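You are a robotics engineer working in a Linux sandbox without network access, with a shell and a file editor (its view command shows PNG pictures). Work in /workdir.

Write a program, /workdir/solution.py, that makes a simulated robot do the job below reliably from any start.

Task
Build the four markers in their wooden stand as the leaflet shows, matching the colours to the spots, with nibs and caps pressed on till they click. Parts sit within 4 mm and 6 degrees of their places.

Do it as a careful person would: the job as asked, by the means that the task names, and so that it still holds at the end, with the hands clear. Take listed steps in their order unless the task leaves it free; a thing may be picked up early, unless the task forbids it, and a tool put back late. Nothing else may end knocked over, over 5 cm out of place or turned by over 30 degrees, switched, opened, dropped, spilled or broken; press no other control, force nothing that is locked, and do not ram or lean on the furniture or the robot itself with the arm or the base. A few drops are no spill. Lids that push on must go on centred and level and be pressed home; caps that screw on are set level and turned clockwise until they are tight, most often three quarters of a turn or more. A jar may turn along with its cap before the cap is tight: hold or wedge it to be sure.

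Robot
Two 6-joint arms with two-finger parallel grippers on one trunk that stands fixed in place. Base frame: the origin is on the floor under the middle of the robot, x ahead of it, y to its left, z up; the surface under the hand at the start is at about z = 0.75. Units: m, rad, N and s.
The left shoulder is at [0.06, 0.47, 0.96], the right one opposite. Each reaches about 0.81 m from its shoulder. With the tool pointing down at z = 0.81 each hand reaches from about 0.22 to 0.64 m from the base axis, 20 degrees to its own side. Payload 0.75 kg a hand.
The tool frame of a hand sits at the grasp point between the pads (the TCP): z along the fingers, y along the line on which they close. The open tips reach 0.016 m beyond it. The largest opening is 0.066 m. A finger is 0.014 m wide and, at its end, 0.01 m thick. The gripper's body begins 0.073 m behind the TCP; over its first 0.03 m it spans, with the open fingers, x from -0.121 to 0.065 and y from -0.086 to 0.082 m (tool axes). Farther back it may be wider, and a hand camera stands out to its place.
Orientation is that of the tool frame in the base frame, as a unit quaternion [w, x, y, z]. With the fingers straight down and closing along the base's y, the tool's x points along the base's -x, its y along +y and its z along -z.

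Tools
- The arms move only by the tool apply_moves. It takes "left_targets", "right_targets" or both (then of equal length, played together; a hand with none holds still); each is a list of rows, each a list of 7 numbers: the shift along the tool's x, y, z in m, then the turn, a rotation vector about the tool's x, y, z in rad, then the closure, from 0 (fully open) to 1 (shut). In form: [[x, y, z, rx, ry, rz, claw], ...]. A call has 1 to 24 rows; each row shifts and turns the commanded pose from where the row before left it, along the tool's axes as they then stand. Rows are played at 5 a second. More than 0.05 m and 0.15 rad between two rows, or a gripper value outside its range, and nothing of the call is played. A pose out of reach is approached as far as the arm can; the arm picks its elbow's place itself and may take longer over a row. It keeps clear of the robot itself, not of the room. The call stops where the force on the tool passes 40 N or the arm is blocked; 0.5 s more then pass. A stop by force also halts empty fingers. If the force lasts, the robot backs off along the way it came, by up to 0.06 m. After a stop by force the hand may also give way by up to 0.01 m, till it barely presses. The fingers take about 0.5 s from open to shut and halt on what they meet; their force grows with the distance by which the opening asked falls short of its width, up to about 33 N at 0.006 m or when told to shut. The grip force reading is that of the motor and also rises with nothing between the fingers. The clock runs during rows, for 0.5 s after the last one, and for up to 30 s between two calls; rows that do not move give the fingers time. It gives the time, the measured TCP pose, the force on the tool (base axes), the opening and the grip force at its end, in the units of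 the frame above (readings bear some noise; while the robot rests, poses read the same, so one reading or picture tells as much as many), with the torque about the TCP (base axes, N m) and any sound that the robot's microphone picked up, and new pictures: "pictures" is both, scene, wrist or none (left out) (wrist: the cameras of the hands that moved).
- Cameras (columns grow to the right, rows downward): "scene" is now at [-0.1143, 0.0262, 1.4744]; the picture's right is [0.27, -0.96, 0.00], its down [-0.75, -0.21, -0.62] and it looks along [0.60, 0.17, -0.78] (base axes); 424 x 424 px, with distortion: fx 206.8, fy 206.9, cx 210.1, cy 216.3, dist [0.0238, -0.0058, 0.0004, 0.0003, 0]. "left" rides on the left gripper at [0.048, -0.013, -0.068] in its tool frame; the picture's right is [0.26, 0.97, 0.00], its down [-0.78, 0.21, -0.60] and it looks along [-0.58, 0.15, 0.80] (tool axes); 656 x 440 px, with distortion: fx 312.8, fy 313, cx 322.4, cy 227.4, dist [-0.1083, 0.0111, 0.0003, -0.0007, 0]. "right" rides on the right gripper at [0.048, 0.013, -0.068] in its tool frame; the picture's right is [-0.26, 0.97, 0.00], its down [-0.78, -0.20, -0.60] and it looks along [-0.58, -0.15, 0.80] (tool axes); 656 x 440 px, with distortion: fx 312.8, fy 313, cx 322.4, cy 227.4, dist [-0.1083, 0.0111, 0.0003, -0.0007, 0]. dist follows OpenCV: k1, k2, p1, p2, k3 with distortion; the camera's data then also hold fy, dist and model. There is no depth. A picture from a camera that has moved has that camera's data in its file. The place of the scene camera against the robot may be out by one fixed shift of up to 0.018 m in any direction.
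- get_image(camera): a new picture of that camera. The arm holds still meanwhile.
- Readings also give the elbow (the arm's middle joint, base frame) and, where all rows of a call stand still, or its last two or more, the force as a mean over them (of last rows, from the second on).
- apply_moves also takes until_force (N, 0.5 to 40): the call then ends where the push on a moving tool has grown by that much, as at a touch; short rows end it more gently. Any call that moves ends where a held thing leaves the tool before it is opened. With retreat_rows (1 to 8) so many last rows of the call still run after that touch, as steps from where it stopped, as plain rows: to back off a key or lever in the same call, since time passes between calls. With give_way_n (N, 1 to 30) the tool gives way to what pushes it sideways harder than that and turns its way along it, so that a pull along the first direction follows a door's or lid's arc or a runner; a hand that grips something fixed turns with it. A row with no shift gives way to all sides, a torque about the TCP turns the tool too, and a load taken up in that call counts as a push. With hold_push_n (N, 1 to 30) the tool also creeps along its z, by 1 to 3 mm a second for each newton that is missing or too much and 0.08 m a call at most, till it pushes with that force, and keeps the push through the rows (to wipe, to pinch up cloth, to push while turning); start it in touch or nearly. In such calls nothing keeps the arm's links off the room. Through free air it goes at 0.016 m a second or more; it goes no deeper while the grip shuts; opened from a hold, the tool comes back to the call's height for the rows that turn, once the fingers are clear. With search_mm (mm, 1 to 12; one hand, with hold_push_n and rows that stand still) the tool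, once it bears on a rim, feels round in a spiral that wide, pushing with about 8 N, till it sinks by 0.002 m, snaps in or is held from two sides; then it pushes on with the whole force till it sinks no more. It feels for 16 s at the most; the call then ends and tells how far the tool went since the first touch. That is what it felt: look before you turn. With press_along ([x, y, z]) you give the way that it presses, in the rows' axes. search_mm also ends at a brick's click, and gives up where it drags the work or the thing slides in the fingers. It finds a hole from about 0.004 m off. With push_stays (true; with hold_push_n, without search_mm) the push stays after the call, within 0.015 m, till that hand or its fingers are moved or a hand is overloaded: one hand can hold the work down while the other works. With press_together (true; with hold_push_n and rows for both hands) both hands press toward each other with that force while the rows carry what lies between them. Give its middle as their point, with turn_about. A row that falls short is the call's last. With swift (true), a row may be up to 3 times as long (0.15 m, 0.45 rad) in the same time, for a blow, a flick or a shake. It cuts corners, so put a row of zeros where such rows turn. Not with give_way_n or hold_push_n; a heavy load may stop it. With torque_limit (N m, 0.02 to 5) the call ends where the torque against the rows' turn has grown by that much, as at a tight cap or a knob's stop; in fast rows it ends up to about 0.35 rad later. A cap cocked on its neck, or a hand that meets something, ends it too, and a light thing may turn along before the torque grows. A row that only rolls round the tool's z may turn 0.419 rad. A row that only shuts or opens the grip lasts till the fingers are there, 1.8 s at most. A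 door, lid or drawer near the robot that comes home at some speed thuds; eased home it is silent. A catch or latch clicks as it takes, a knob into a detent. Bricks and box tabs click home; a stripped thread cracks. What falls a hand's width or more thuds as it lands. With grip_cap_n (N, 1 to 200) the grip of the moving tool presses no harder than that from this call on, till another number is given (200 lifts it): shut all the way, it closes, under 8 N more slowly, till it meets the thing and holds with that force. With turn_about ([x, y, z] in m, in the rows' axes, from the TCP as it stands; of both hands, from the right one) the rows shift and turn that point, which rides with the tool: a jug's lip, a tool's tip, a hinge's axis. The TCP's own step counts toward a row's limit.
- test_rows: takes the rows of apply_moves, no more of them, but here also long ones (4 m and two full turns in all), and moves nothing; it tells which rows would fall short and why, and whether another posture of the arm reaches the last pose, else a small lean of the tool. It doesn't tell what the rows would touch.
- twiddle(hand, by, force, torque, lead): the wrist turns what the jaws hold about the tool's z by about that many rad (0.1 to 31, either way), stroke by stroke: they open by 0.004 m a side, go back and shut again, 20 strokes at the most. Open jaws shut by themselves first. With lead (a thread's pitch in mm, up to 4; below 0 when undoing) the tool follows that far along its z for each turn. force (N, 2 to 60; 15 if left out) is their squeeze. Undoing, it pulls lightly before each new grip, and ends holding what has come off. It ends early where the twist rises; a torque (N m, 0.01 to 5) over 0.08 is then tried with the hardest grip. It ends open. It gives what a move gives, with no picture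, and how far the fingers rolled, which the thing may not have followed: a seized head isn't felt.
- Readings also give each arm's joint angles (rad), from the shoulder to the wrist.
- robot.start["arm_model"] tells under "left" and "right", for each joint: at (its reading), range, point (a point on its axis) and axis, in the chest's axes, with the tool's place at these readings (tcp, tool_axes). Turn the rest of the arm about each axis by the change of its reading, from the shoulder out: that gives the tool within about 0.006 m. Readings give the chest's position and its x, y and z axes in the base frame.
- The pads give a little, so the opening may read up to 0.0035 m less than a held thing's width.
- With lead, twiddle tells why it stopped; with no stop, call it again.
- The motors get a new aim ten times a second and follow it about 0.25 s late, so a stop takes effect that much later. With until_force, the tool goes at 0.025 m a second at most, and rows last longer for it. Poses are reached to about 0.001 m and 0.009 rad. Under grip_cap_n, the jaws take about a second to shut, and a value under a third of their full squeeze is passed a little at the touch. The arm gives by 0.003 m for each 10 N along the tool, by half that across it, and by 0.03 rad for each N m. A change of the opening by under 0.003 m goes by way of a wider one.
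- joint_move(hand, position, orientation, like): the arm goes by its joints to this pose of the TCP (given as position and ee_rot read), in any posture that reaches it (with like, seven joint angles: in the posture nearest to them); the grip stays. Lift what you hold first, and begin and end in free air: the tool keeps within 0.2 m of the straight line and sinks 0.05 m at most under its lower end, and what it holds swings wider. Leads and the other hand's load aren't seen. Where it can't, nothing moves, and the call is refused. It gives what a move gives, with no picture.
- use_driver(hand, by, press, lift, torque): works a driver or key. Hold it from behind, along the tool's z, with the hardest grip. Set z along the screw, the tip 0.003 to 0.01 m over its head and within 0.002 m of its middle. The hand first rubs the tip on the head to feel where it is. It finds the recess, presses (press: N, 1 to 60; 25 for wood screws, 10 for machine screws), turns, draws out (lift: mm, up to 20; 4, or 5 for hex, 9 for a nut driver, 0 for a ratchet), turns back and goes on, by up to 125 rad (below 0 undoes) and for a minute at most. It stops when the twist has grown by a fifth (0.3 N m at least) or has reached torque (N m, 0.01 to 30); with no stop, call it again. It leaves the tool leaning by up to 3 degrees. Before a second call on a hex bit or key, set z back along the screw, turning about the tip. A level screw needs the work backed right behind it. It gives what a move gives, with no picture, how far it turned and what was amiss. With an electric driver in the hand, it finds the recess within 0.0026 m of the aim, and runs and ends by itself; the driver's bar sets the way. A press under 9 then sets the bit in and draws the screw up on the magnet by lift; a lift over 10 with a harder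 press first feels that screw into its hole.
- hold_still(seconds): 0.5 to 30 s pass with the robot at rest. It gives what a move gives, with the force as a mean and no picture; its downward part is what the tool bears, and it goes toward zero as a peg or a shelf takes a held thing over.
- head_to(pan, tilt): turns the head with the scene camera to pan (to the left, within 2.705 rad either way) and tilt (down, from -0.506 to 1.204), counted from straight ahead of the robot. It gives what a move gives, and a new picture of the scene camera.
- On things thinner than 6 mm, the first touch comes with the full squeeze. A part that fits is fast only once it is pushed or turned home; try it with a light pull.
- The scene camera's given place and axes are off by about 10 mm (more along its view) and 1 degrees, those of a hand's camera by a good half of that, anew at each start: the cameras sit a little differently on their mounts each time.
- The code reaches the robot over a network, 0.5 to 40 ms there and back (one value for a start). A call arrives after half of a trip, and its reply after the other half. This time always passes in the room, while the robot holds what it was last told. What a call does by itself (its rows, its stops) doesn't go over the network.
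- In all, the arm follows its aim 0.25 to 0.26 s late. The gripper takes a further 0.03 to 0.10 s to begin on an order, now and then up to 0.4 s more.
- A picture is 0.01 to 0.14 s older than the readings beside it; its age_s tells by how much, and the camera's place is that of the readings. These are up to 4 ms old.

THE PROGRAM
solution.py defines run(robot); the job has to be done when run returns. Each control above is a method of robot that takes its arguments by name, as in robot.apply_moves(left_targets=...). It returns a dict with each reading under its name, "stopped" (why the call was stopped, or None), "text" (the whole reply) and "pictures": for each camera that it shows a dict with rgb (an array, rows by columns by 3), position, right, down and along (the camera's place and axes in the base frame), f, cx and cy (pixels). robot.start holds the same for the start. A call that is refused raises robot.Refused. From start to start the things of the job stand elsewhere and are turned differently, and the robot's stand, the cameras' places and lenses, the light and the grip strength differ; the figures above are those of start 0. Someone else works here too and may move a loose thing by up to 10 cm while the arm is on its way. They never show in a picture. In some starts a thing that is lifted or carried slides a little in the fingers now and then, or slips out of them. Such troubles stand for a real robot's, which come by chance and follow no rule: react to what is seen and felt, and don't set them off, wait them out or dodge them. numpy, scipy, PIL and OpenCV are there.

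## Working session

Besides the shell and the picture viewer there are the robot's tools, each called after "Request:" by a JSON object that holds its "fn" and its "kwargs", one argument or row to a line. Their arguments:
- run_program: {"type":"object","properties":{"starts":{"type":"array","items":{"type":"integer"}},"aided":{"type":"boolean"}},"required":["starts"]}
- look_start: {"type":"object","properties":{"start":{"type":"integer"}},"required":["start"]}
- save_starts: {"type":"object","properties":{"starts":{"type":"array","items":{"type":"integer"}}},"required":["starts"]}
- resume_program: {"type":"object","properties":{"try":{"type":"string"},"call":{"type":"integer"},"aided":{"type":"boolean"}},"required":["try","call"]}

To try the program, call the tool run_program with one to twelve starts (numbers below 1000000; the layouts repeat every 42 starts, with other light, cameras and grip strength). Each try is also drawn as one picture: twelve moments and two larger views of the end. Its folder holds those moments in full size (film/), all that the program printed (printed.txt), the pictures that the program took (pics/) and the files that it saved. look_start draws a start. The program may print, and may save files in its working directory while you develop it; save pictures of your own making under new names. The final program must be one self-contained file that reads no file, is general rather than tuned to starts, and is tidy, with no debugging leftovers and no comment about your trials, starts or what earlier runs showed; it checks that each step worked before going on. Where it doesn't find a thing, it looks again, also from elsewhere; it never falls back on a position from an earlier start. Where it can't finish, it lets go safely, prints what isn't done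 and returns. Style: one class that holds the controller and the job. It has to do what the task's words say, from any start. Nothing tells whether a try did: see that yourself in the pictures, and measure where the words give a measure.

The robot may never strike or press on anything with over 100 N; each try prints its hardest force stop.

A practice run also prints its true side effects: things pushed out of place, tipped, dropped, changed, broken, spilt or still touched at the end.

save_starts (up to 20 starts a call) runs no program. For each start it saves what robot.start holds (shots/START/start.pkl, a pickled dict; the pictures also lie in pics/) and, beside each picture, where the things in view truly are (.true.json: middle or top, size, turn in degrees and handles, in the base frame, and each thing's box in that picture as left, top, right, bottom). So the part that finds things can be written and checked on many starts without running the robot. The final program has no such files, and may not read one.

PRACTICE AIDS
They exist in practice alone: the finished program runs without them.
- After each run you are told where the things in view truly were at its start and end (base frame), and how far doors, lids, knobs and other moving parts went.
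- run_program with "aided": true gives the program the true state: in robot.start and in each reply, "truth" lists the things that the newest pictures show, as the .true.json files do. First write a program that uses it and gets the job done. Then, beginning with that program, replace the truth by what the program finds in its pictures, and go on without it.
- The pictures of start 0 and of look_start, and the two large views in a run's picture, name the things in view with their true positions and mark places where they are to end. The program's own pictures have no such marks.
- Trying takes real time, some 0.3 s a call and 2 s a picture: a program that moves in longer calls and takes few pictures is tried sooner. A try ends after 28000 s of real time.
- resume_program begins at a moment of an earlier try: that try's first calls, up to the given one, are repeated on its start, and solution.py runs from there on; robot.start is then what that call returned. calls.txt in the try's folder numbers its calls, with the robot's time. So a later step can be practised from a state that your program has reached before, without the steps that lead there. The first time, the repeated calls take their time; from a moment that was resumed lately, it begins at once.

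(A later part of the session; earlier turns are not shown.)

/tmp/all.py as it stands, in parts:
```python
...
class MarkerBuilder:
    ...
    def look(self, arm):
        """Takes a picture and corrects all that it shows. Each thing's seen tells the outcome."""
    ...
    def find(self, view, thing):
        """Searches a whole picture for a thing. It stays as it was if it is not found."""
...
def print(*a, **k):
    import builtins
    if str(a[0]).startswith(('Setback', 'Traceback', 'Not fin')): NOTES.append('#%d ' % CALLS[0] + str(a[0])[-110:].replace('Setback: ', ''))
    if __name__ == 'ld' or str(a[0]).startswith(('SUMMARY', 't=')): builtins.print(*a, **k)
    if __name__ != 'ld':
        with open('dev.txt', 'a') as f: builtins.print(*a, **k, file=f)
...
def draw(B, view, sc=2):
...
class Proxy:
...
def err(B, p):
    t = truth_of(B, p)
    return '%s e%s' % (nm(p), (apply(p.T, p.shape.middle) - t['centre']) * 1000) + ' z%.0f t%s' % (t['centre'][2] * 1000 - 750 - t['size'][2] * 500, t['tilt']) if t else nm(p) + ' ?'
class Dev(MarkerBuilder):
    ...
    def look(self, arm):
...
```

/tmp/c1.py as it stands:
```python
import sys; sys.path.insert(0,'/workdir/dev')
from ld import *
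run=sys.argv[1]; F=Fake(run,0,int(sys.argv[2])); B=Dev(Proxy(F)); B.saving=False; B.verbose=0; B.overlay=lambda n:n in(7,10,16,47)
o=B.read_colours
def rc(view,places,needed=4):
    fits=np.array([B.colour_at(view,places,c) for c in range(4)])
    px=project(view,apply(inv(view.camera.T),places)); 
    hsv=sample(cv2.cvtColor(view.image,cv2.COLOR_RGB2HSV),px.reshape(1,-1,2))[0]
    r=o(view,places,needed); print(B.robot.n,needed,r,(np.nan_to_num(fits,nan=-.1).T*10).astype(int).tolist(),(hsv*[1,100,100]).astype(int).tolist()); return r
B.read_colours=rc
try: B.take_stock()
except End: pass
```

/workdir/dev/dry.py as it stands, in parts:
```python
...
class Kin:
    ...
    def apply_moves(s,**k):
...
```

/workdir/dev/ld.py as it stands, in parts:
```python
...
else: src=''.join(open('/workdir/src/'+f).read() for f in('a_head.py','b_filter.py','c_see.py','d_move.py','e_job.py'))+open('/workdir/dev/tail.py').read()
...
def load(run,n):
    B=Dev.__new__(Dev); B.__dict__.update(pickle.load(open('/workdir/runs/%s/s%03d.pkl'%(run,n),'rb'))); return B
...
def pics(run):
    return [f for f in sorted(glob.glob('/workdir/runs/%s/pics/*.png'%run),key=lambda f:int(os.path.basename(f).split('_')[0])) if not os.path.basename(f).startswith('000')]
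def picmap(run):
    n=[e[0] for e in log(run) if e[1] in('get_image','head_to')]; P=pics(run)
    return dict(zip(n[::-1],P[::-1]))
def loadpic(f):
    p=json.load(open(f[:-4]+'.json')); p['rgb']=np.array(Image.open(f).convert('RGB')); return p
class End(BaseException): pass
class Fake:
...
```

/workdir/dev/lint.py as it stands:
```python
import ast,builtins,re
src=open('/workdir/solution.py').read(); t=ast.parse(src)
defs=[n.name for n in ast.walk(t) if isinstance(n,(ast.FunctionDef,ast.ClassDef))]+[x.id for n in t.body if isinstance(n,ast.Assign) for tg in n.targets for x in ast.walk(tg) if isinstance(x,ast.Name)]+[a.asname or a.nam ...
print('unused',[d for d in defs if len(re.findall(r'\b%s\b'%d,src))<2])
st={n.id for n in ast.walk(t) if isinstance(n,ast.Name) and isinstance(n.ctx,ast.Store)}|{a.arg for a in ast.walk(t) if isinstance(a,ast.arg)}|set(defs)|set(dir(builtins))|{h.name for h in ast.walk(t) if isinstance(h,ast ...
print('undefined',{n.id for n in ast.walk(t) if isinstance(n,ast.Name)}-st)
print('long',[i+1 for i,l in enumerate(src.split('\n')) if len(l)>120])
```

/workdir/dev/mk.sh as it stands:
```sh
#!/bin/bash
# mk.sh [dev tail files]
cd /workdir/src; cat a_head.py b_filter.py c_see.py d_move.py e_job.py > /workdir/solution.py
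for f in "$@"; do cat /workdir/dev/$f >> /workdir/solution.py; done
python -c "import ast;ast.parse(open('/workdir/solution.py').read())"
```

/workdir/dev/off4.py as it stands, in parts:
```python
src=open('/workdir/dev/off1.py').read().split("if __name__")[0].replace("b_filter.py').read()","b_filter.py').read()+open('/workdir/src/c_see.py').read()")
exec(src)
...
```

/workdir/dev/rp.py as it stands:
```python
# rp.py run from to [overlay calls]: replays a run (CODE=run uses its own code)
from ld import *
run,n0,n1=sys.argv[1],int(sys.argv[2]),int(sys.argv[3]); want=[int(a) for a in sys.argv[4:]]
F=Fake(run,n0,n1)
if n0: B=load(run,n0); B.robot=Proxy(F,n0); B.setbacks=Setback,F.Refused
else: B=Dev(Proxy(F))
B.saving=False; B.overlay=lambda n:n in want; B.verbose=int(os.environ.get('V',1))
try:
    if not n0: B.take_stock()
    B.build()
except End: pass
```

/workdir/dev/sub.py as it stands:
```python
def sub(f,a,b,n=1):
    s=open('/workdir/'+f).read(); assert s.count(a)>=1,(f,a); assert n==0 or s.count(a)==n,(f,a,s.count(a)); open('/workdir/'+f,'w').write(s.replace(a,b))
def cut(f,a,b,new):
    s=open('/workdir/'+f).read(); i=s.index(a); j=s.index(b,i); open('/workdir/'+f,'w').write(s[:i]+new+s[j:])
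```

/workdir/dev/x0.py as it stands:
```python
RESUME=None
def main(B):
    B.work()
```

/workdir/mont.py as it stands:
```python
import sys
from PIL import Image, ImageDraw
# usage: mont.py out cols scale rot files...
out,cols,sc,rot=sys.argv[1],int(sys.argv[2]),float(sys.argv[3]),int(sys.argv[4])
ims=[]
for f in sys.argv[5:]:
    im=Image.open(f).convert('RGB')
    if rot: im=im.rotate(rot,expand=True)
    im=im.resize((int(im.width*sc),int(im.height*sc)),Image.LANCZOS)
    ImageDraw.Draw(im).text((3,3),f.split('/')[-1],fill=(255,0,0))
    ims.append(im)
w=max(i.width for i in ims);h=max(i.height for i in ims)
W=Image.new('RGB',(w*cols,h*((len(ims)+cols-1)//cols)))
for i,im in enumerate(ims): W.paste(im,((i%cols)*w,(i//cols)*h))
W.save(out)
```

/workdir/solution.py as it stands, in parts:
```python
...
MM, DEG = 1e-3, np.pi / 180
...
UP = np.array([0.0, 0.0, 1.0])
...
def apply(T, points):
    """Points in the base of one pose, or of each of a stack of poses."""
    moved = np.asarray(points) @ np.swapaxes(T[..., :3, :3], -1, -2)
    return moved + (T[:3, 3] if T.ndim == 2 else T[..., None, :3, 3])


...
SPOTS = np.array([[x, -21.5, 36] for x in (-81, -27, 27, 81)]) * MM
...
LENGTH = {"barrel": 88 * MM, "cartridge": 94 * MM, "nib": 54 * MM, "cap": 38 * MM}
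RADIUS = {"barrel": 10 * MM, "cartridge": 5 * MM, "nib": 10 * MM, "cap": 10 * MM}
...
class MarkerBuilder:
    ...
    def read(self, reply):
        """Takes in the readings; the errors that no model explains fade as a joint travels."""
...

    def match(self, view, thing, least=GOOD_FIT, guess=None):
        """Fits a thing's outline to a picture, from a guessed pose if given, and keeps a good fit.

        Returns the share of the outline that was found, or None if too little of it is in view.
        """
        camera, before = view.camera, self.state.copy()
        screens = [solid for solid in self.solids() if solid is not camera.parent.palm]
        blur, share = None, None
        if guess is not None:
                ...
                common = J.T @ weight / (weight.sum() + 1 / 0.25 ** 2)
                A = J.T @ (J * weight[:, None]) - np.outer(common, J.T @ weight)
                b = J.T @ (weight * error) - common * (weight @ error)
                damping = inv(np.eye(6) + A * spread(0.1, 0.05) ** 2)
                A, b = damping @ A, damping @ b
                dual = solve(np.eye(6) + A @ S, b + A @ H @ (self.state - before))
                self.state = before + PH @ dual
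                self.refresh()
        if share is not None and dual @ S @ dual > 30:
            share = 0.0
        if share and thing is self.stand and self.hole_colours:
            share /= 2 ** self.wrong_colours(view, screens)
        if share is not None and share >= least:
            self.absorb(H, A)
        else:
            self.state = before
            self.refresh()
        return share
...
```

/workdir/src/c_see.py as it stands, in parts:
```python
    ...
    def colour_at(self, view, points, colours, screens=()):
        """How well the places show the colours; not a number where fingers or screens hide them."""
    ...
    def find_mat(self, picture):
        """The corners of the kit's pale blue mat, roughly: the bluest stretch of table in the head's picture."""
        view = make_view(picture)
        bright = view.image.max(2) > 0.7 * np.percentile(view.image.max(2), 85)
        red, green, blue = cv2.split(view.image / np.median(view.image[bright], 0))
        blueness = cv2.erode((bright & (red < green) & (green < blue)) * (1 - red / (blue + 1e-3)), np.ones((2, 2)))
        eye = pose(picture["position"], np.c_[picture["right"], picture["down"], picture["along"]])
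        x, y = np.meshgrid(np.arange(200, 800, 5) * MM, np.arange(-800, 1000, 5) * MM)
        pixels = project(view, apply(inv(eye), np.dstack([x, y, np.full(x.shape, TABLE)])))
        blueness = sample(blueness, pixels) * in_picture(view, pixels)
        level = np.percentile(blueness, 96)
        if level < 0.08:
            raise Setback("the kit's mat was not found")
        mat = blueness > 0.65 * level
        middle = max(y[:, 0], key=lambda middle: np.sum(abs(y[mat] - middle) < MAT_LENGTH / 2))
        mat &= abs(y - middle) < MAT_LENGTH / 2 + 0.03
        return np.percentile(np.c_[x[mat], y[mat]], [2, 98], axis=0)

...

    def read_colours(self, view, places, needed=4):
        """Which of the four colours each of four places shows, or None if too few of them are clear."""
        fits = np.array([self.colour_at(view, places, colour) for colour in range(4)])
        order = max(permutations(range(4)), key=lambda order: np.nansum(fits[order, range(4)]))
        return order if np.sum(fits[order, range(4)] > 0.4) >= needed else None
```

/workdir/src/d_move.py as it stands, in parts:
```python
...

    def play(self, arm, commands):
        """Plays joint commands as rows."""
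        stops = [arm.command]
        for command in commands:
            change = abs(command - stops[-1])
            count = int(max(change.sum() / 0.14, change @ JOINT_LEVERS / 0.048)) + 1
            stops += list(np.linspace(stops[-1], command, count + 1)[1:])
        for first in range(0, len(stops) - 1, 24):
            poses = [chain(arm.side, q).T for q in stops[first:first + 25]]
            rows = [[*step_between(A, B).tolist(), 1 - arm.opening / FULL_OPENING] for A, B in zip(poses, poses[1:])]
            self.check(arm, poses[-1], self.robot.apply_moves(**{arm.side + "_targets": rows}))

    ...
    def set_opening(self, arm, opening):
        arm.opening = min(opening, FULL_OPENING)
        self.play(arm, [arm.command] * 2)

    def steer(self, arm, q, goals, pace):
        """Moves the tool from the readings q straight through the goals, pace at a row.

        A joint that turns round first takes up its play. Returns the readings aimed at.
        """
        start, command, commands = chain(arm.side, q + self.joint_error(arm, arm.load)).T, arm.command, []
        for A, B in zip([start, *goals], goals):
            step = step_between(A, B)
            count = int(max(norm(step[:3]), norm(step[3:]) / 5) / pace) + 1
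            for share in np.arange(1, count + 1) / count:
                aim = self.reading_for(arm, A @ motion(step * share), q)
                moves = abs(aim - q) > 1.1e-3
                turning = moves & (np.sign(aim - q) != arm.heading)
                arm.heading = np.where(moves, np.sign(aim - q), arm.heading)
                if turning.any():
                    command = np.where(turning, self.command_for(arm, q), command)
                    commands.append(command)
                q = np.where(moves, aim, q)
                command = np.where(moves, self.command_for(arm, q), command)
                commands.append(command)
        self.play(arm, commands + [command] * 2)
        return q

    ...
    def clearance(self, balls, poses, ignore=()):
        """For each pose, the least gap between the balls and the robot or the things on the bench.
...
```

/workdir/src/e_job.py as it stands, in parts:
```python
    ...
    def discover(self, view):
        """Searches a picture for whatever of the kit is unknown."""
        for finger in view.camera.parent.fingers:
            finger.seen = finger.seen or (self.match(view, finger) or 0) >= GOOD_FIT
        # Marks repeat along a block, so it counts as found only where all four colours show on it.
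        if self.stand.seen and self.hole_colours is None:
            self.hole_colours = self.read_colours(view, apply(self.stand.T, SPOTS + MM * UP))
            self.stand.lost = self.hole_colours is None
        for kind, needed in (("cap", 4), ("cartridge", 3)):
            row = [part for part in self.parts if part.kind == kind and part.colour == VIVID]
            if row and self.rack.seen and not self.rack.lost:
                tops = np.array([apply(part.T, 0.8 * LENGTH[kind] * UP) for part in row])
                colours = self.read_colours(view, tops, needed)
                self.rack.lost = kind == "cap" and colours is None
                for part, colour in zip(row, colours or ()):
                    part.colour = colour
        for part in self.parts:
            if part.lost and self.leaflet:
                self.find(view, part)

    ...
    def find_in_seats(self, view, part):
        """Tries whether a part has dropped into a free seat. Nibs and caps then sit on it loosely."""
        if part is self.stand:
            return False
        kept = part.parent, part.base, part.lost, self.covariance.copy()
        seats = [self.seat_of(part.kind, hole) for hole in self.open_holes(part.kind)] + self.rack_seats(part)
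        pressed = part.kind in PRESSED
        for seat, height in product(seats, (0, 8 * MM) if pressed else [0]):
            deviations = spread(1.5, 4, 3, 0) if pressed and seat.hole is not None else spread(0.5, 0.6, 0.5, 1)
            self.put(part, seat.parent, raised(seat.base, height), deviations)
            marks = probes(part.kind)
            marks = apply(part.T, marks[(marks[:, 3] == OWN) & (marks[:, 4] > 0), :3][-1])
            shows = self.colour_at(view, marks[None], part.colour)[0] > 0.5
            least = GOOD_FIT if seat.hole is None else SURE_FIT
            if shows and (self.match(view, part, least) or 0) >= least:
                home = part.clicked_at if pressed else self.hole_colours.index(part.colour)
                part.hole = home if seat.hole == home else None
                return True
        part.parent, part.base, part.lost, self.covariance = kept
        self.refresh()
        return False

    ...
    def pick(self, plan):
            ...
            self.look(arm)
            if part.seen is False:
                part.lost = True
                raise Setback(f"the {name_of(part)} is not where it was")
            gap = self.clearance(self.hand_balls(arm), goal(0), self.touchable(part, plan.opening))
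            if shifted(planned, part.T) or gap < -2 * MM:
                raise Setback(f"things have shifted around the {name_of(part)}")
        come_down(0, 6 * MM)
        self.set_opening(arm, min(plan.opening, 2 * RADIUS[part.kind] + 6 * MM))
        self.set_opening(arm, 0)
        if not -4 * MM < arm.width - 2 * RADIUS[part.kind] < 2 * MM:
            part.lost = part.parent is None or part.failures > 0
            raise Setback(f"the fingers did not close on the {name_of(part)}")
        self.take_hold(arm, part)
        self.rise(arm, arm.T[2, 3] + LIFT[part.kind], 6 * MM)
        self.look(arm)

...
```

View /tmp/m.jpg

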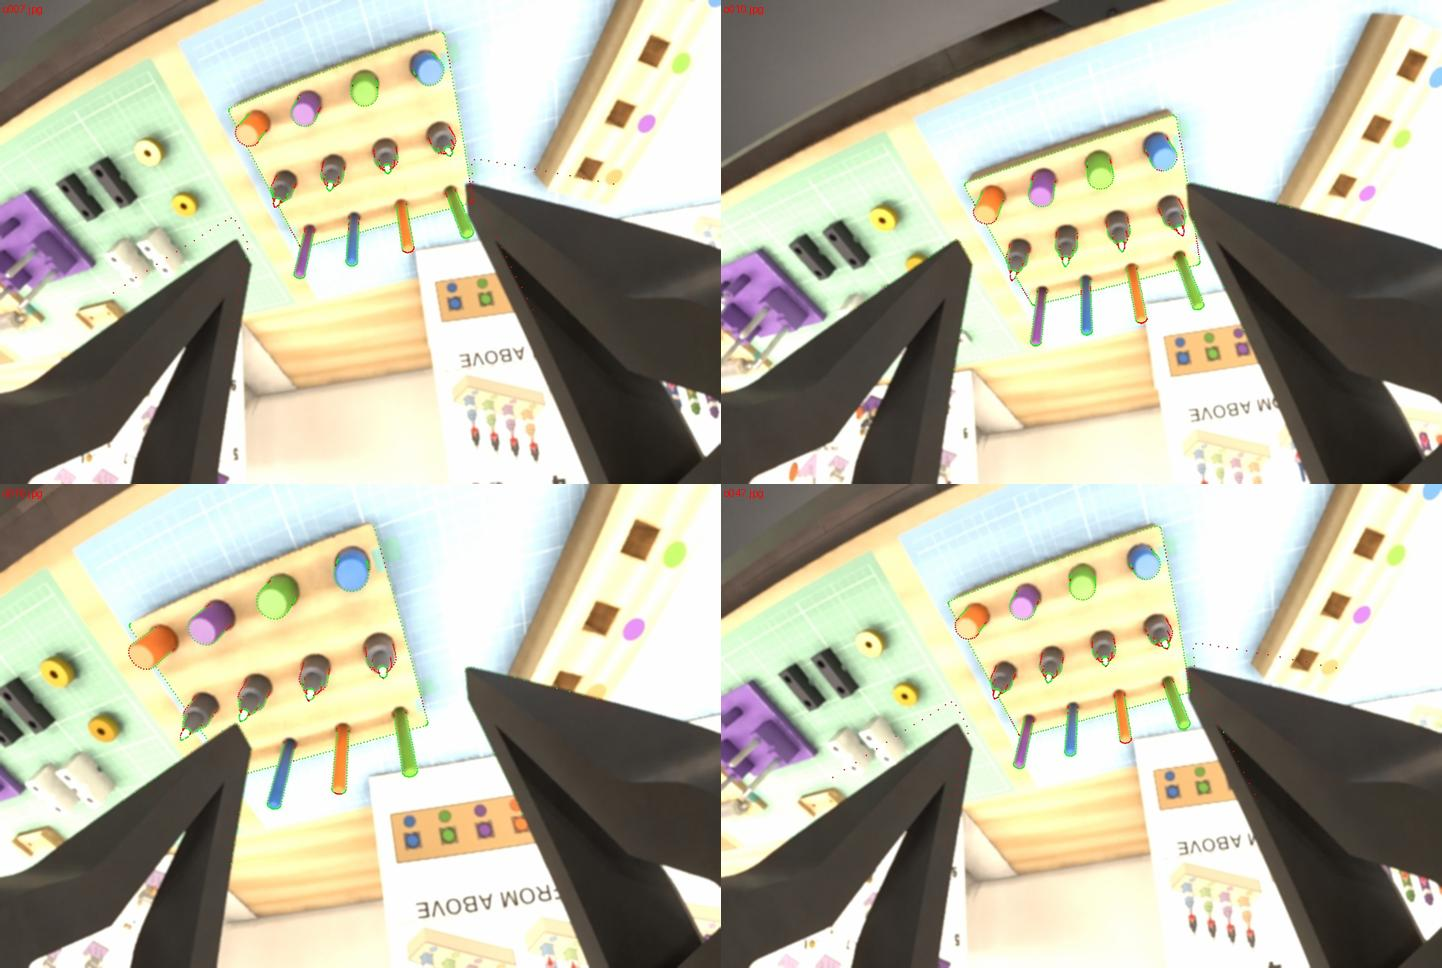

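```bash
cd /workdir/dev; python - <<'E'
from sub import *
sub('dev/ld.py',"convert('RGB')); return p","convert('RGB')); p['rgb']=(p['rgb']*eval(os.environ.get('GAIN','1'))).clip(0,255).astype(np.uint8); return p")
E
cat > wd.py <<'E'
# wood colour on the rack (right camera) and stand (left camera) in the survey pictures
from ld import *
out=[]
for d in sorted(glob.glob('/workdir/runs/0[3-5]*/pics')):
    run=d.split('/')[-2]; P=pics(run); r={}
    if len(P)<12: continue
    for side in('left','right'):
        f=[p for p in P if side in p][:1]
        if not f: continue
        im=np.array(Image.open(f[0]).convert('RGB')); hsv=cv2.cvtColor(im.astype(np.float32)/255,cv2.COLOR_RGB2HSV)
        m=(hsv[...,0]>25)&(hsv[...,0]<65)&(hsv[...,1]>.12)&(hsv[...,1]<.55)&(hsv[...,2]>.45); m[230:]=0
        r[side]=np.percentile(im[m],70,axis=0).astype(int)
    if len(r)==2: out.append((run,r))
seen={}
for run,r in out: seen[run.split('start')[1]]=(run,r)
for side in('left','right'):
    o=sorted(seen.values(),key=lambda x:-x[1][side][1:].sum()); print(side,len(o),[(a,r[side].tolist()) for a,r in o[:6]+[o[len(o)//2]]+o[-3:]])
E
python wd.py;  python /tmp/c1.py 052_start5160 30
```

```text
left 42 [('037_start478', [254, 225, 169]), ('037_start466', [253, 219, 166]), ('042_start502', [252, 215, 168]), ('052_start503', [247, 216, 162]), ('052_start5160', [248, 215, 161]), ('041_start496', [243, 214, 160]), ('055_start5031', [210, 182, 147]), ('037_start474', [201, 165, 119]), ('040_start485', [187, 158, 116]), ('052_start5063', [182, 149, 110])]
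right 42 [('052_start5113', [255, 254, 196]), ('042_start502', [242, 220, 183]), ('039_start481', [249, 224, 176]), ('055_start5031', [234, 215, 175]), ('037_start470', [244, 213, 167]), ('037_start475', [243, 212, 163]), ('037_start466', [222, 187, 146]), ('040_start484', [196, 168, 128]), ('040_start488', [202, 166, 125]), ('052_start5018', [174, 152, 122])]
6 4 (0, 1, 2, 3) [[10, 0, 0, 0], [0, 10, 0, 0], [0, 0, 10, 0], [0, 0, 0, 10]] [[23, 59, 88], [272, 34, 66], [96, 50, 69], [214, 52, 80]]
6 3 (1, 3, 0, 2) [[0, 10, 0, 2], [0, 0, 0, 10], [10, 0, 0, 0], [0, 0, 10, 0]] [[278, 47, 44], [214, 64, 54], [24, 80, 74], [93, 65, 52]]
19 4 (0, 1, 2, 3) [[10, 0, 0, 0], [0, 10, 0, 0], [0, 0, 10, 0], [0, 0, 0, 10]] [[24, 60, 99], [279, 36, 77], [91, 51, 77], [215, 53, 85]]
```

```bash
cd /workdir/dev; export OMP_NUM_THREADS=1; (GAIN=1.17 python rs.py 037_start478 052_start503 2>&1 | grep -v '^  ' ) & (GAIN=1.2 python rs.py 037_start466 052_start5160 | grep -v '^  '; GAIN=0.75 python rs.py 052_start5063 052_start5018 | grep -v '^  '); wait
```

```text
037_start466 r:RS-opgb r:RS-opgb r:R-opgb l:RS-ogb l:S-ogb l:RS-ob l:S-o l:R-o r:RS-o l:S- l:S- l:S- l:RS- r:RS- cpu 19
052_start5160 r:R-sopgbH r:R-sopgbH r:R-sopgbH l:S-opgb l:S-opgb l:S-opgb l:S- l:RS- r:RS- l:- l:- l:- l:- r:RS- cpu 17
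037_start478 r:R-sopgbH r:R-sopgbH r:R-sopgbH l:S-opgb l:S-opgb l:S-opb l:S- l:R- r:RS- l:S- l:- l:S- l:RS- r:S- cpu 20
052_start503 r:R-sopgbH r:R-sopgbH r:R-sopgbH l:S-opgb l:S-opgb l:S-opgb l:S- l:RS- r:RS- l:S- l:S- l:S- l:S- r:S- cpu 16
052_start5063 r:R-sopgbH r:R-sopgbH r:R-sopgbH l:S-opgb l:S-opgb l:S-opb l:S- l:RS- r:RS- l:- l:- l:- l:S- r:S- cpu 18
052_start5018 r:R-sopgbH r:R-sopgbH r:R-sopgbH l:RS-opgb l:S-opgb l:RS-pb l:S- l:RS- r:RS- l:S- l:S- l:S- l:R- r:RS- cpu 13
```

```bash
cd /workdir/dev; export OMP_NUM_THREADS=1; (GAIN=1.32 python rs.py 037_start478 052_start503 037_start470 2>&1 | grep -v '^  ' ) & (GAIN=1.32 python rs.py 037_start466 052_start5160 039_start481| grep -v '^  '); wait;  GAIN=1.32 python /tmp/c1.py 052_start5160 30
```

```text
037_start478 r:R-sopgbH r:R-sopgbH r:R-sopgbH l:-sopgbH l:S-sopgbH l:-sopgbH l:-sopgbH l:R-sopgbH r:RS-opgb l:-opb l:-opb l:S-opb l:RS-opb r:S-opb cpu 15
Traceback (most recent call last):
ld.Setback: the kit's mat was not found
037_start466 r:RS-opgb r:RS-opgb r:R-opgb l:RS-opgb l:S-opgb l:RS-opb l:S-ob l:R-ob r:RS-ob l:S-ob l:S-ob l:S-ob l:RS-ob r:RS-ob cpu 17
Setback: the kit's mat was not found
DIVERGED at 5 apply_moves joint_moveTraceback (most recent call last):
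  File "/workdir/dev/rs.py", line 6, in <module>
    B.add_kit(); B.mat=B.find_mat(loadpic('/workdir/runs/%s/pics/000_scene.png'%run))
                       ~~~~~~~~~~^^^^^^^^^^^^^^^^^^^^^^^^^^^^^^^^^^^^^^^^^^^^^^^^^^^^
  File "/tmp/all.py", line 923, in find_mat
    raise Setback("the kit's mat was not found")
ld.Setback: the kit's mat was not found
```

```bash
cd /workdir/dev; cat > /tmp/ed.py <<'E'
import sys; sys.path.insert(0,'/workdir/dev')
from sub import *
cut('src/c_see.py','    def read_colours(','\n    # ----' if '\n    # ----' in open('/workdir/src/c_see.py').read().split('def read_colours')[1] else 'else None\n','''    def read_colours(self, view, places, needed=4):
        """Which of the four colours each of four groups of points shows, or None if too few are clear."""
        fits = np.nan_to_num([self.colour_at(view, places, colour) for colour in range(4)])
        order = max(permutations(range(4)), key=lambda order: fits[order, range(4)].sum())
        return order if np.sum(fits[order, range(4)].max(1) > 0.4) >= needed ''')
sub('src/e_job.py','apply(self.stand.T, SPOTS + MM * UP))\n            self.stand.lost','apply(self.stand.T, SPOTS[:, None] + MM * UP))\n            self.stand.lost')
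sub('src/e_job.py','''                tops = np.array([apply(part.T, 0.8 * LENGTH[kind] * UP) for part in row])
                colours = self.read_colours(view, tops, needed)''','''                along = np.outer([0.25, 0.5, 0.8], LENGTH[kind] * UP)
                colours = self.read_colours(view, np.array([apply(part.T, along) for part in row]), needed)''')
sub('src/c_see.py','''        blueness = cv2.erode((bright & (red < green) & (green < blue)) * (1 - red / (blue + 1e-3)), np.ones((2, 2)))
''','''        bluish = bright & (red < green) & (green < 1.02 * blue)
        blueness = cv2.erode(bluish * (1 - red / (blue + 1e-3)), np.ones((2, 2)))
''')
sub('src/c_see.py','if level < 0.08:','if level < 0.04:')
sub('src/c_see.py','''        if share is not None and dual @ S @ dual > 30:
''','''        if share is not None and (dual @ S @ dual > 30 or self.buried(thing)):
''')
sub('src/c_see.py','''    def match(self, view''','''    def buried(self, thing):
        """Whether a loose part would have its middle inside something else."""
        loose = thing in self.parts and thing.parent is None
        return loose and self.clearance(np.r_[thing.shape.middle, 0][None], thing.T, [thing]) < MM

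    def match(self, view''')
sub('src/d_move.py','def play(self, arm, commands):','def play(self, arm, commands, **options):')
sub('src/d_move.py','self.robot.apply_moves(**{arm.side + "_targets": rows}))','self.robot.apply_moves(**{arm.side + "_targets": rows}, **options))')
sub('src/d_move.py','''    def steer(self''','''    def close_gently(self, arm):
        """Shuts the fingers slowly till they meet something, and only then squeezes in full."""
        arm.opening = 0
        try:
            self.play(arm, [arm.command] * 2, grip_cap_n=5)
        finally:
            self.play(arm, [arm.command] * 2, grip_cap_n=200)

    def steer(self''')
sub('src/e_job.py','''        self.set_opening(arm, min(plan.opening, 2 * RADIUS[part.kind] + 6 * MM))
        self.set_opening(arm, 0)
''','''        self.close_gently(arm)
''')
E
python /tmp/ed.py; ./mk.sh; python lint.py; grep -n -A7 "def read_colours" ../solution.py; python fm2.py; export OMP_NUM_THREADS=1; python /tmp/c1.py 052_start5113 10 2>&1 | tail -3 | cut -c1-100; GAIN=1.32 python rs.py 039_start481 052_start503 | grep -v '^  '; python rs.py 052_start5113 | grep -v '^  '
```

```text
unused ['run', '__init__', 'ORANGE', 'PURPLE', 'GREEN', 'BLUE']
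undefined set()
long []
952:    def read_colours(self, view, places, needed=4):
953-        """Which of the four colours each of four groups of points shows, or None if too few are clear."""
954-        fits = np.nan_to_num([self.colour_at(view, places, colour) for colour in range(4)])
955-        order = max(permutations(range(4)), key=lambda order: fits[order, range(4)].sum())
956-        return order if np.sum(fits[order, range(4)].max(1) > 0.4) >= needed else None
957-
958-    # -------------------------------------------------------------------------------------- moving
959-
now 242 median [-0.19  -0.17   0.115  0.51 ] min [-0.22  -0.21   0.065  0.47 ] max [-0.12  -0.13   0.17   0.555] none []
stand [-0.133  0.108] [0.058 0.247]
7 4 (0, 1, 2, 3) [[[10, 0, 0, 0], [0, 10, 0, 0], [0, 0, 10, 0], [0, 0, 0, 10]], [[10, 0, 0, 0], [0, 
7 3 (1, 3, 0, 2) [[[0, 10, 0, 1], [0, 2, 0, 4], [10, 0, 0, 0], [0, 0, 7, 0]], [[0, 10, 0, 0], [0, 0,
039_start481 r:R-sopgbH r:R-sopgbH r:R-sopgbH l:RS-sopgbH l:S-opgb l:RS-opb l:S-ob l:R-ob r:RS-ob l:-ob l:-ob l:-ob l:RS-ob r:RS-ob cpu 14
052_start503 r:R-sopgbH r:R-sopgbH r:R-sopgbH l:-sopgbH l:-sopgbH l:-sopgbH l:-sopgbH l:R-sopgbH r:RS-sopgbH l:-sopgbH l:-sopgbH l:-sopgbH l:-sopgbH r:S-opgb cpu 8
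052_start5113 r:R-sopgbH r:R-sopgbH r:R-sopgbH r:R-sopgbH r:R-sopgbH r:R-sopgbH r:R-sopgbH r:R-sopgbH r:R-sopgbH r:R-sopgbH r:R-sopgbH r:R-sopgbH r:R-sopgbH r:R-sopgbH cpu 10Traceback (most recent call last):
  File "/tmp/ed.py", line 17, in <module>
    sub('src/c_see.py','''        if share is not None and dual @ S @ dual > 30:
    ~~~^^^^^^^^^^^^^^^^^^^^^^^^^^^^^^^^^^^^^^^^^^^^^^^^^^^^^^^^^^^^^^^^^^^^^^^^^
    ''','''        if share is not None and (dual @ S @ dual > 30 or self.buried(thing)):
    ^^^^^^^^^^^^^^^^^^^^^^^^^^^^^^^^^^^^^^^^^^^^^^^^^^^^^^^^^^^^^^^^^^^^^^^^^^^^^^^^^^^^^
    ''')
    ^^^^
  File "/workdir/dev/sub.py", line 2, in sub
    s=open('/workdir/'+f).read(); assert s.count(a)>=1,(f,a); assert n==0 or s.count(a)==n,(f,a,s.count(a)); open('/workdir/'+f,'w').write(s.replace(a,b))
                                         ^^^^^^^^^^^^^
AssertionError: ('src/c_see.py', '        if share is not None and dual @ S @ dual > 30:\n')
```

```bash
cd /workdir; grep -B9 -A1 "^Setback" runs/040_start484/dev.txt | cut -c1-170; echo; grep -B16 -A1 "^Setback" runs/040_start489/dev.txt | cut -c1-150
```

```text
 #646 look r jump[0.0 0.1 0.5] R? SY n11 miss [] grcap e[0.9 0.0 -0.1] z114 t0 sh0.86 stan e[0.3 -0.1 -0.4] z0 t0
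MOVE #646 orcap right tilt 60 h 28 drop 0 hole 0 merit 1.17 t=986
 #653 look r jump[0.5 1.9 0.2] RY SY n10 miss [] orcap e[-1.5 1.1 0.9] z20 t0 sh0.84 stan e[0.3 0.3 -0.4] z0 t0
 #655 look r jump[0.0 0.1 0.0] RY SY n8 miss [] orcap e[-1.5 1.1 0.9] z20 t0 sh0.84 stan e[0.3 0.4 -0.4] z0 t0
 #660 look r jump[-0.4 0.2 -0.6] RY SY n12 miss [] orcap e[-1.4 1.4 1.0] z45 t1 sh0.78 stan e[0.3 0.5 -0.4] z0 t0
 #667 look r jump[1.3 -1.0 -0.6] R? S? n3 miss [] orcap e[0.0 -0.2 -0.2] z169 t0 sh0.74 stan e[0.3 0.4 -0.4] z0 t0
 #668 look l jump[1.3 2.4 -1.2] RY SY n5 miss [] orcap e[2.4 2.6 -1.7] z169 t0 sh0.83 stan e[0.3 5.0 -0.4] z0 t0
 #670 look r jump[-0.1 0.2 0.5] R? S? n2 miss ['nib'] orcap e[0.1 0.3 1.0] z152 t1 sh0.75 stan e[0.3 4.8 -0.4] z0 t0
 #671 look l jump[-0.2 0.2 -0.7] RY SY n5 miss [] orcap e[2.4 3.9 -2.0] z152 t1 sh0.81 stan e[0.3 5.1 -0.4] z0 t0
Setback: the orange cap or its seat has shifted
REGROUP #671

 #406 look l jump[-0.2 -0.2 -0.5] RY S? n5 miss [] nib e[3.7 -3.4 0.1] z20 t0 sh0.68 stan e[5.0 -3.5 0.2] z0 t0
 #411 look l jump[-0.6 -0.2 -0.1] RY S? n6 miss [] nib e[3.6 -2.7 0.5] z45 t0 sh0.63 stan e[5.0 -3.5 0.2] z0 t0
 #420 look l jump[1.1 -0.5 -0.1] R? SY n9 miss [] nib e[5.0 -4.4 0.8] z130 t1 sh0.61 stan e[4.8 -3.4 0.2] z0 t0
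 #421 look r jump[-0.6 0.3 0.0] R? SY n4 miss [] nib e[5.0 -4.4 1.8] z129 t1 shNone stan e[4.9 -3.5 0.2] z0 t0
 #423 look l jump[-0.1 0.1 -0.4] R? SY n9 miss [] nib e[4.4 -4.6 1.0] z121 t0 sh0.58 stan e[4.9 -3.5 0.2] z0 t0
 #424 look r jump[-0.2 -0.0 -0.3] R? SY n4 miss [] nib e[5.4 -4.6 2.0] z120 t0 shNone stan e[4.9 -3.5 0.2] z0 t0
 #426 look r jump[0.1 -0.1 0.3] R? SY n4 miss [] nib e[4.7 -4.1 0.9] z99 t1 shNone stan e[4.9 -3.5 0.2] z0 t0
 #429 look r jump[-0.1 -0.0 0.2] R? SY n4 miss [] nib e[4.4 -3.8 0.9] z100 t1 shNone stan e[4.9 -3.5 0.2] z0 t0
  LOWER #429 est miss [0.6 0.2]
 #430 steer miss[3.2 -0.9 8.7] rot[0.8 -0.0 -0.3] F[1.3, -4.1, 14.9] [3.5 -1.0 7.7]
 #431 steer miss[3.5 -2.3 8.9] rot[1.1 -0.1 -0.4] F[10.9, -11.6, 1.3] [1.5 -1.7 7.9]
 #432 steer miss[3.1 -0.4 9.3] rot[1.0 -0.3 0.0] F[-9.2, 10.8, 9.2] [4.0 -2.9 8.3]
 #433 steer miss[2.8 -2.9 10.0] rot[1.0 0.1 -0.2] F[8.5, -13.6, 2.6] [4.9 -1.3 9.0]
 #434 steer miss[2.5 -1.0 9.5] rot[0.8 0.3 -0.7] F[1.8, 0.1, -1.8] [1.1 -3.0 8.5]
 #435 steer miss[3.7 -2.0 9.2] rot[0.9 0.1 -0.3] F[9.4, -13.5, 2.5] [3.5 0.2 8.2]
 #436 steer miss[3.1 -0.3 9.6] rot[1.1 -0.2 -0.3] F[-11.1, 10.5, 10.2] [6.0 -1.1 8.6]
Setback: the nib did not go in
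REGROUP #436
```

```bash
cd /workdir/dev; grep -ln "def match" ../src/*.py; python - <<'E'
s=open('/tmp/ed.py').read()
head=s[:s.index("cut(")]
rest=s[s.index("sub('src/c_see.py','''        if share is not None and dual"):].replace('c_see','b_filter')
open('/tmp/ed2.py','w').write(head+rest)
E
python /tmp/ed2.py; ./mk.sh; python lint.py; R=052_start5031; OMP_NUM_THREADS=1 python rp.py $R 480 492 | cut -c1-150; ./mk.sh tail.py x0.py
```

```text
../src/b_filter.py
unused ['run', '__init__', 'ORANGE', 'PURPLE', 'GREEN', 'BLUE']
undefined set()
long []
SEARCH #480 nib
DIVERGED at 482 apply_moves joint_move
```

```bash
cd /workdir/dev; cat > /tmp/c2.py <<'E'
import sys; sys.path.insert(0,'/workdir/dev')
from ld import *
run='052_start5031'
for n0,ns in((480,(487,491)),(629,(636,640,644,648,652,656))):
    B=load(run,n0); F=Fake(run,n0); B.robot=R=Proxy(F,n0); B.verbose=0; B.saving=False; part=B.focus
    while R.n<ns[-1]:
        n,name,k,m=F.L[0]
        if name=='refused': F.L.pop(0); continue
        if name!='get_image': B.read(getattr(R,name)()); continue
        part.lost=True; v=B.look(B.arms[k['camera']=='right']); ok=B.find(v,part); print(n,ok,ok and (err(B,part),apply(part.T,part.shape.middle)*1000,part.T[:3,2]))
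        if n in(487,652): cv2.imwrite('/tmp/o%d.jpg'%n,draw(B,v)[...,::-1])
E
OMP_NUM_THREADS=1 python /tmp/c2.py; cd ..; python mont.py /tmp/m.jpg 2 0.55 0 /tmp/o487.jpg /tmp/o652.jpg
```

```text
487 False False
491 False False
636 False False
640 False False
644 False False
648 False False
652 False False
656 False False
```

View /tmp/m.jpg

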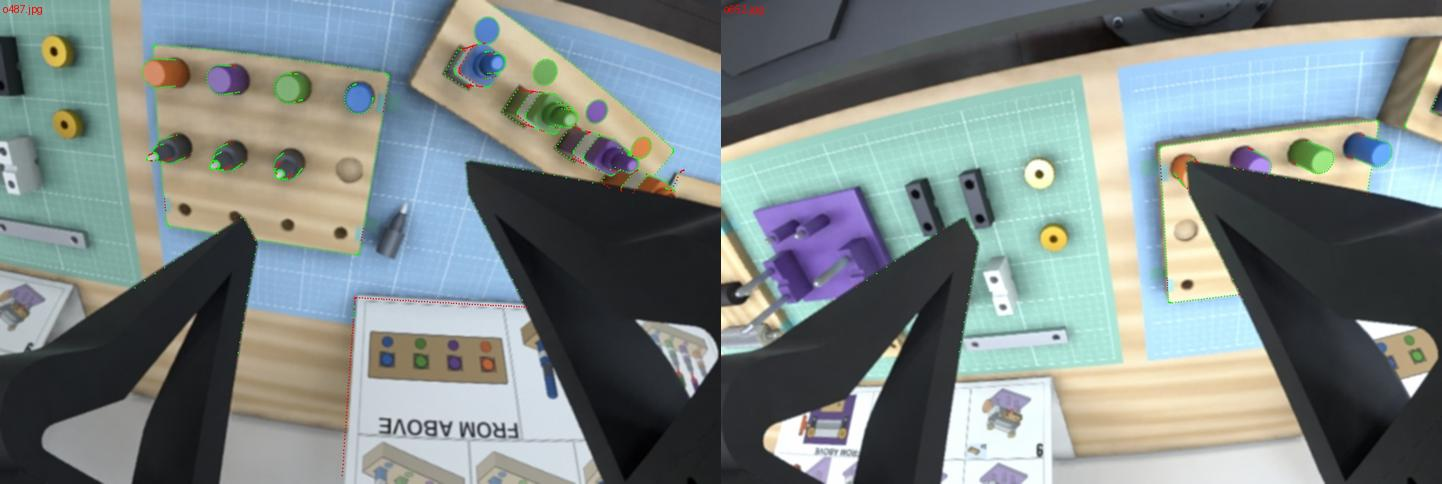

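```bash
cd /workdir; ls; ls dev; wc -l src/*; cat /tmp/c2.py; ls runs | tail -12
```

```text
crop.py
dev
lay.pkl
lay.py
lay2.py
mont.py
pics
runs
shots
solution.py
src
start0
G.pkl
arm2.py
base.py
body.py
cams.pkl
chk.py
cl.py
cp.py
cs.py
dry.py
ex.py
fing.py
fm.py
fm2.py
fm3.py
fs.py
geo.py
hs.py
j1.py
jump.py
ld.py
leaf.py
leaf2.py
lint.py
mk.sh
mkdrop.sh
mv.py
off1.py
off2.py
off3.py
off4.py
off5.py
pf.py
pfall.sh
ph.py
plan1.py
q1.py
q2.py
q3.py
q4.py
q5.py
q6.py
q7.py
q8.py
q9.py
rp.py
rs.py
rs2.py
show.py
solution_041.py
st.py
sub.py
t1.py
t2.py
t3.py
t4.py
tail.py
tm.py
vis.py
wd.py
x0.py
x1.py
x2.py
x3.py
x4.py
x5.py
x6.py
x7.py
x8.py
x9.py
  506 src/a_head.py
  249 src/b_filter.py
  207 src/c_see.py
  368 src/d_move.py
  388 src/e_job.py
 1718 total
import sys; sys.path.insert(0,'/workdir/dev')
from ld import *
run='052_start5031'
for n0,ns in((480,(487,491)),(629,(636,640,644,648,652,656))):
    B=load(run,n0); F=Fake(run,n0); B.robot=R=Proxy(F,n0); B.verbose=0; B.saving=False; part=B.focus
    while R.n<ns[-1]:
        n,name,k,m=F.L[0]
        if name=='refused': F.L.pop(0); continue
        if name!='get_image': B.read(getattr(R,name)()); continue
        part.lost=True; v=B.look(B.arms[k['camera']=='right']); ok=B.find(v,part); print(n,ok,ok and (err(B,part),apply(part.T,part.shape.middle)*1000,part.T[:3,2]))
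        if n in(487,652): cv2.imwrite('/tmp/o%d.jpg'%n,draw(B,v)[...,::-1])
052_start1201
052_start5018
052_start503
052_start5031
052_start5050
052_start5063
052_start5113
052_start5160
053_start5031
054_start475
054_start5031
055_start5031
```

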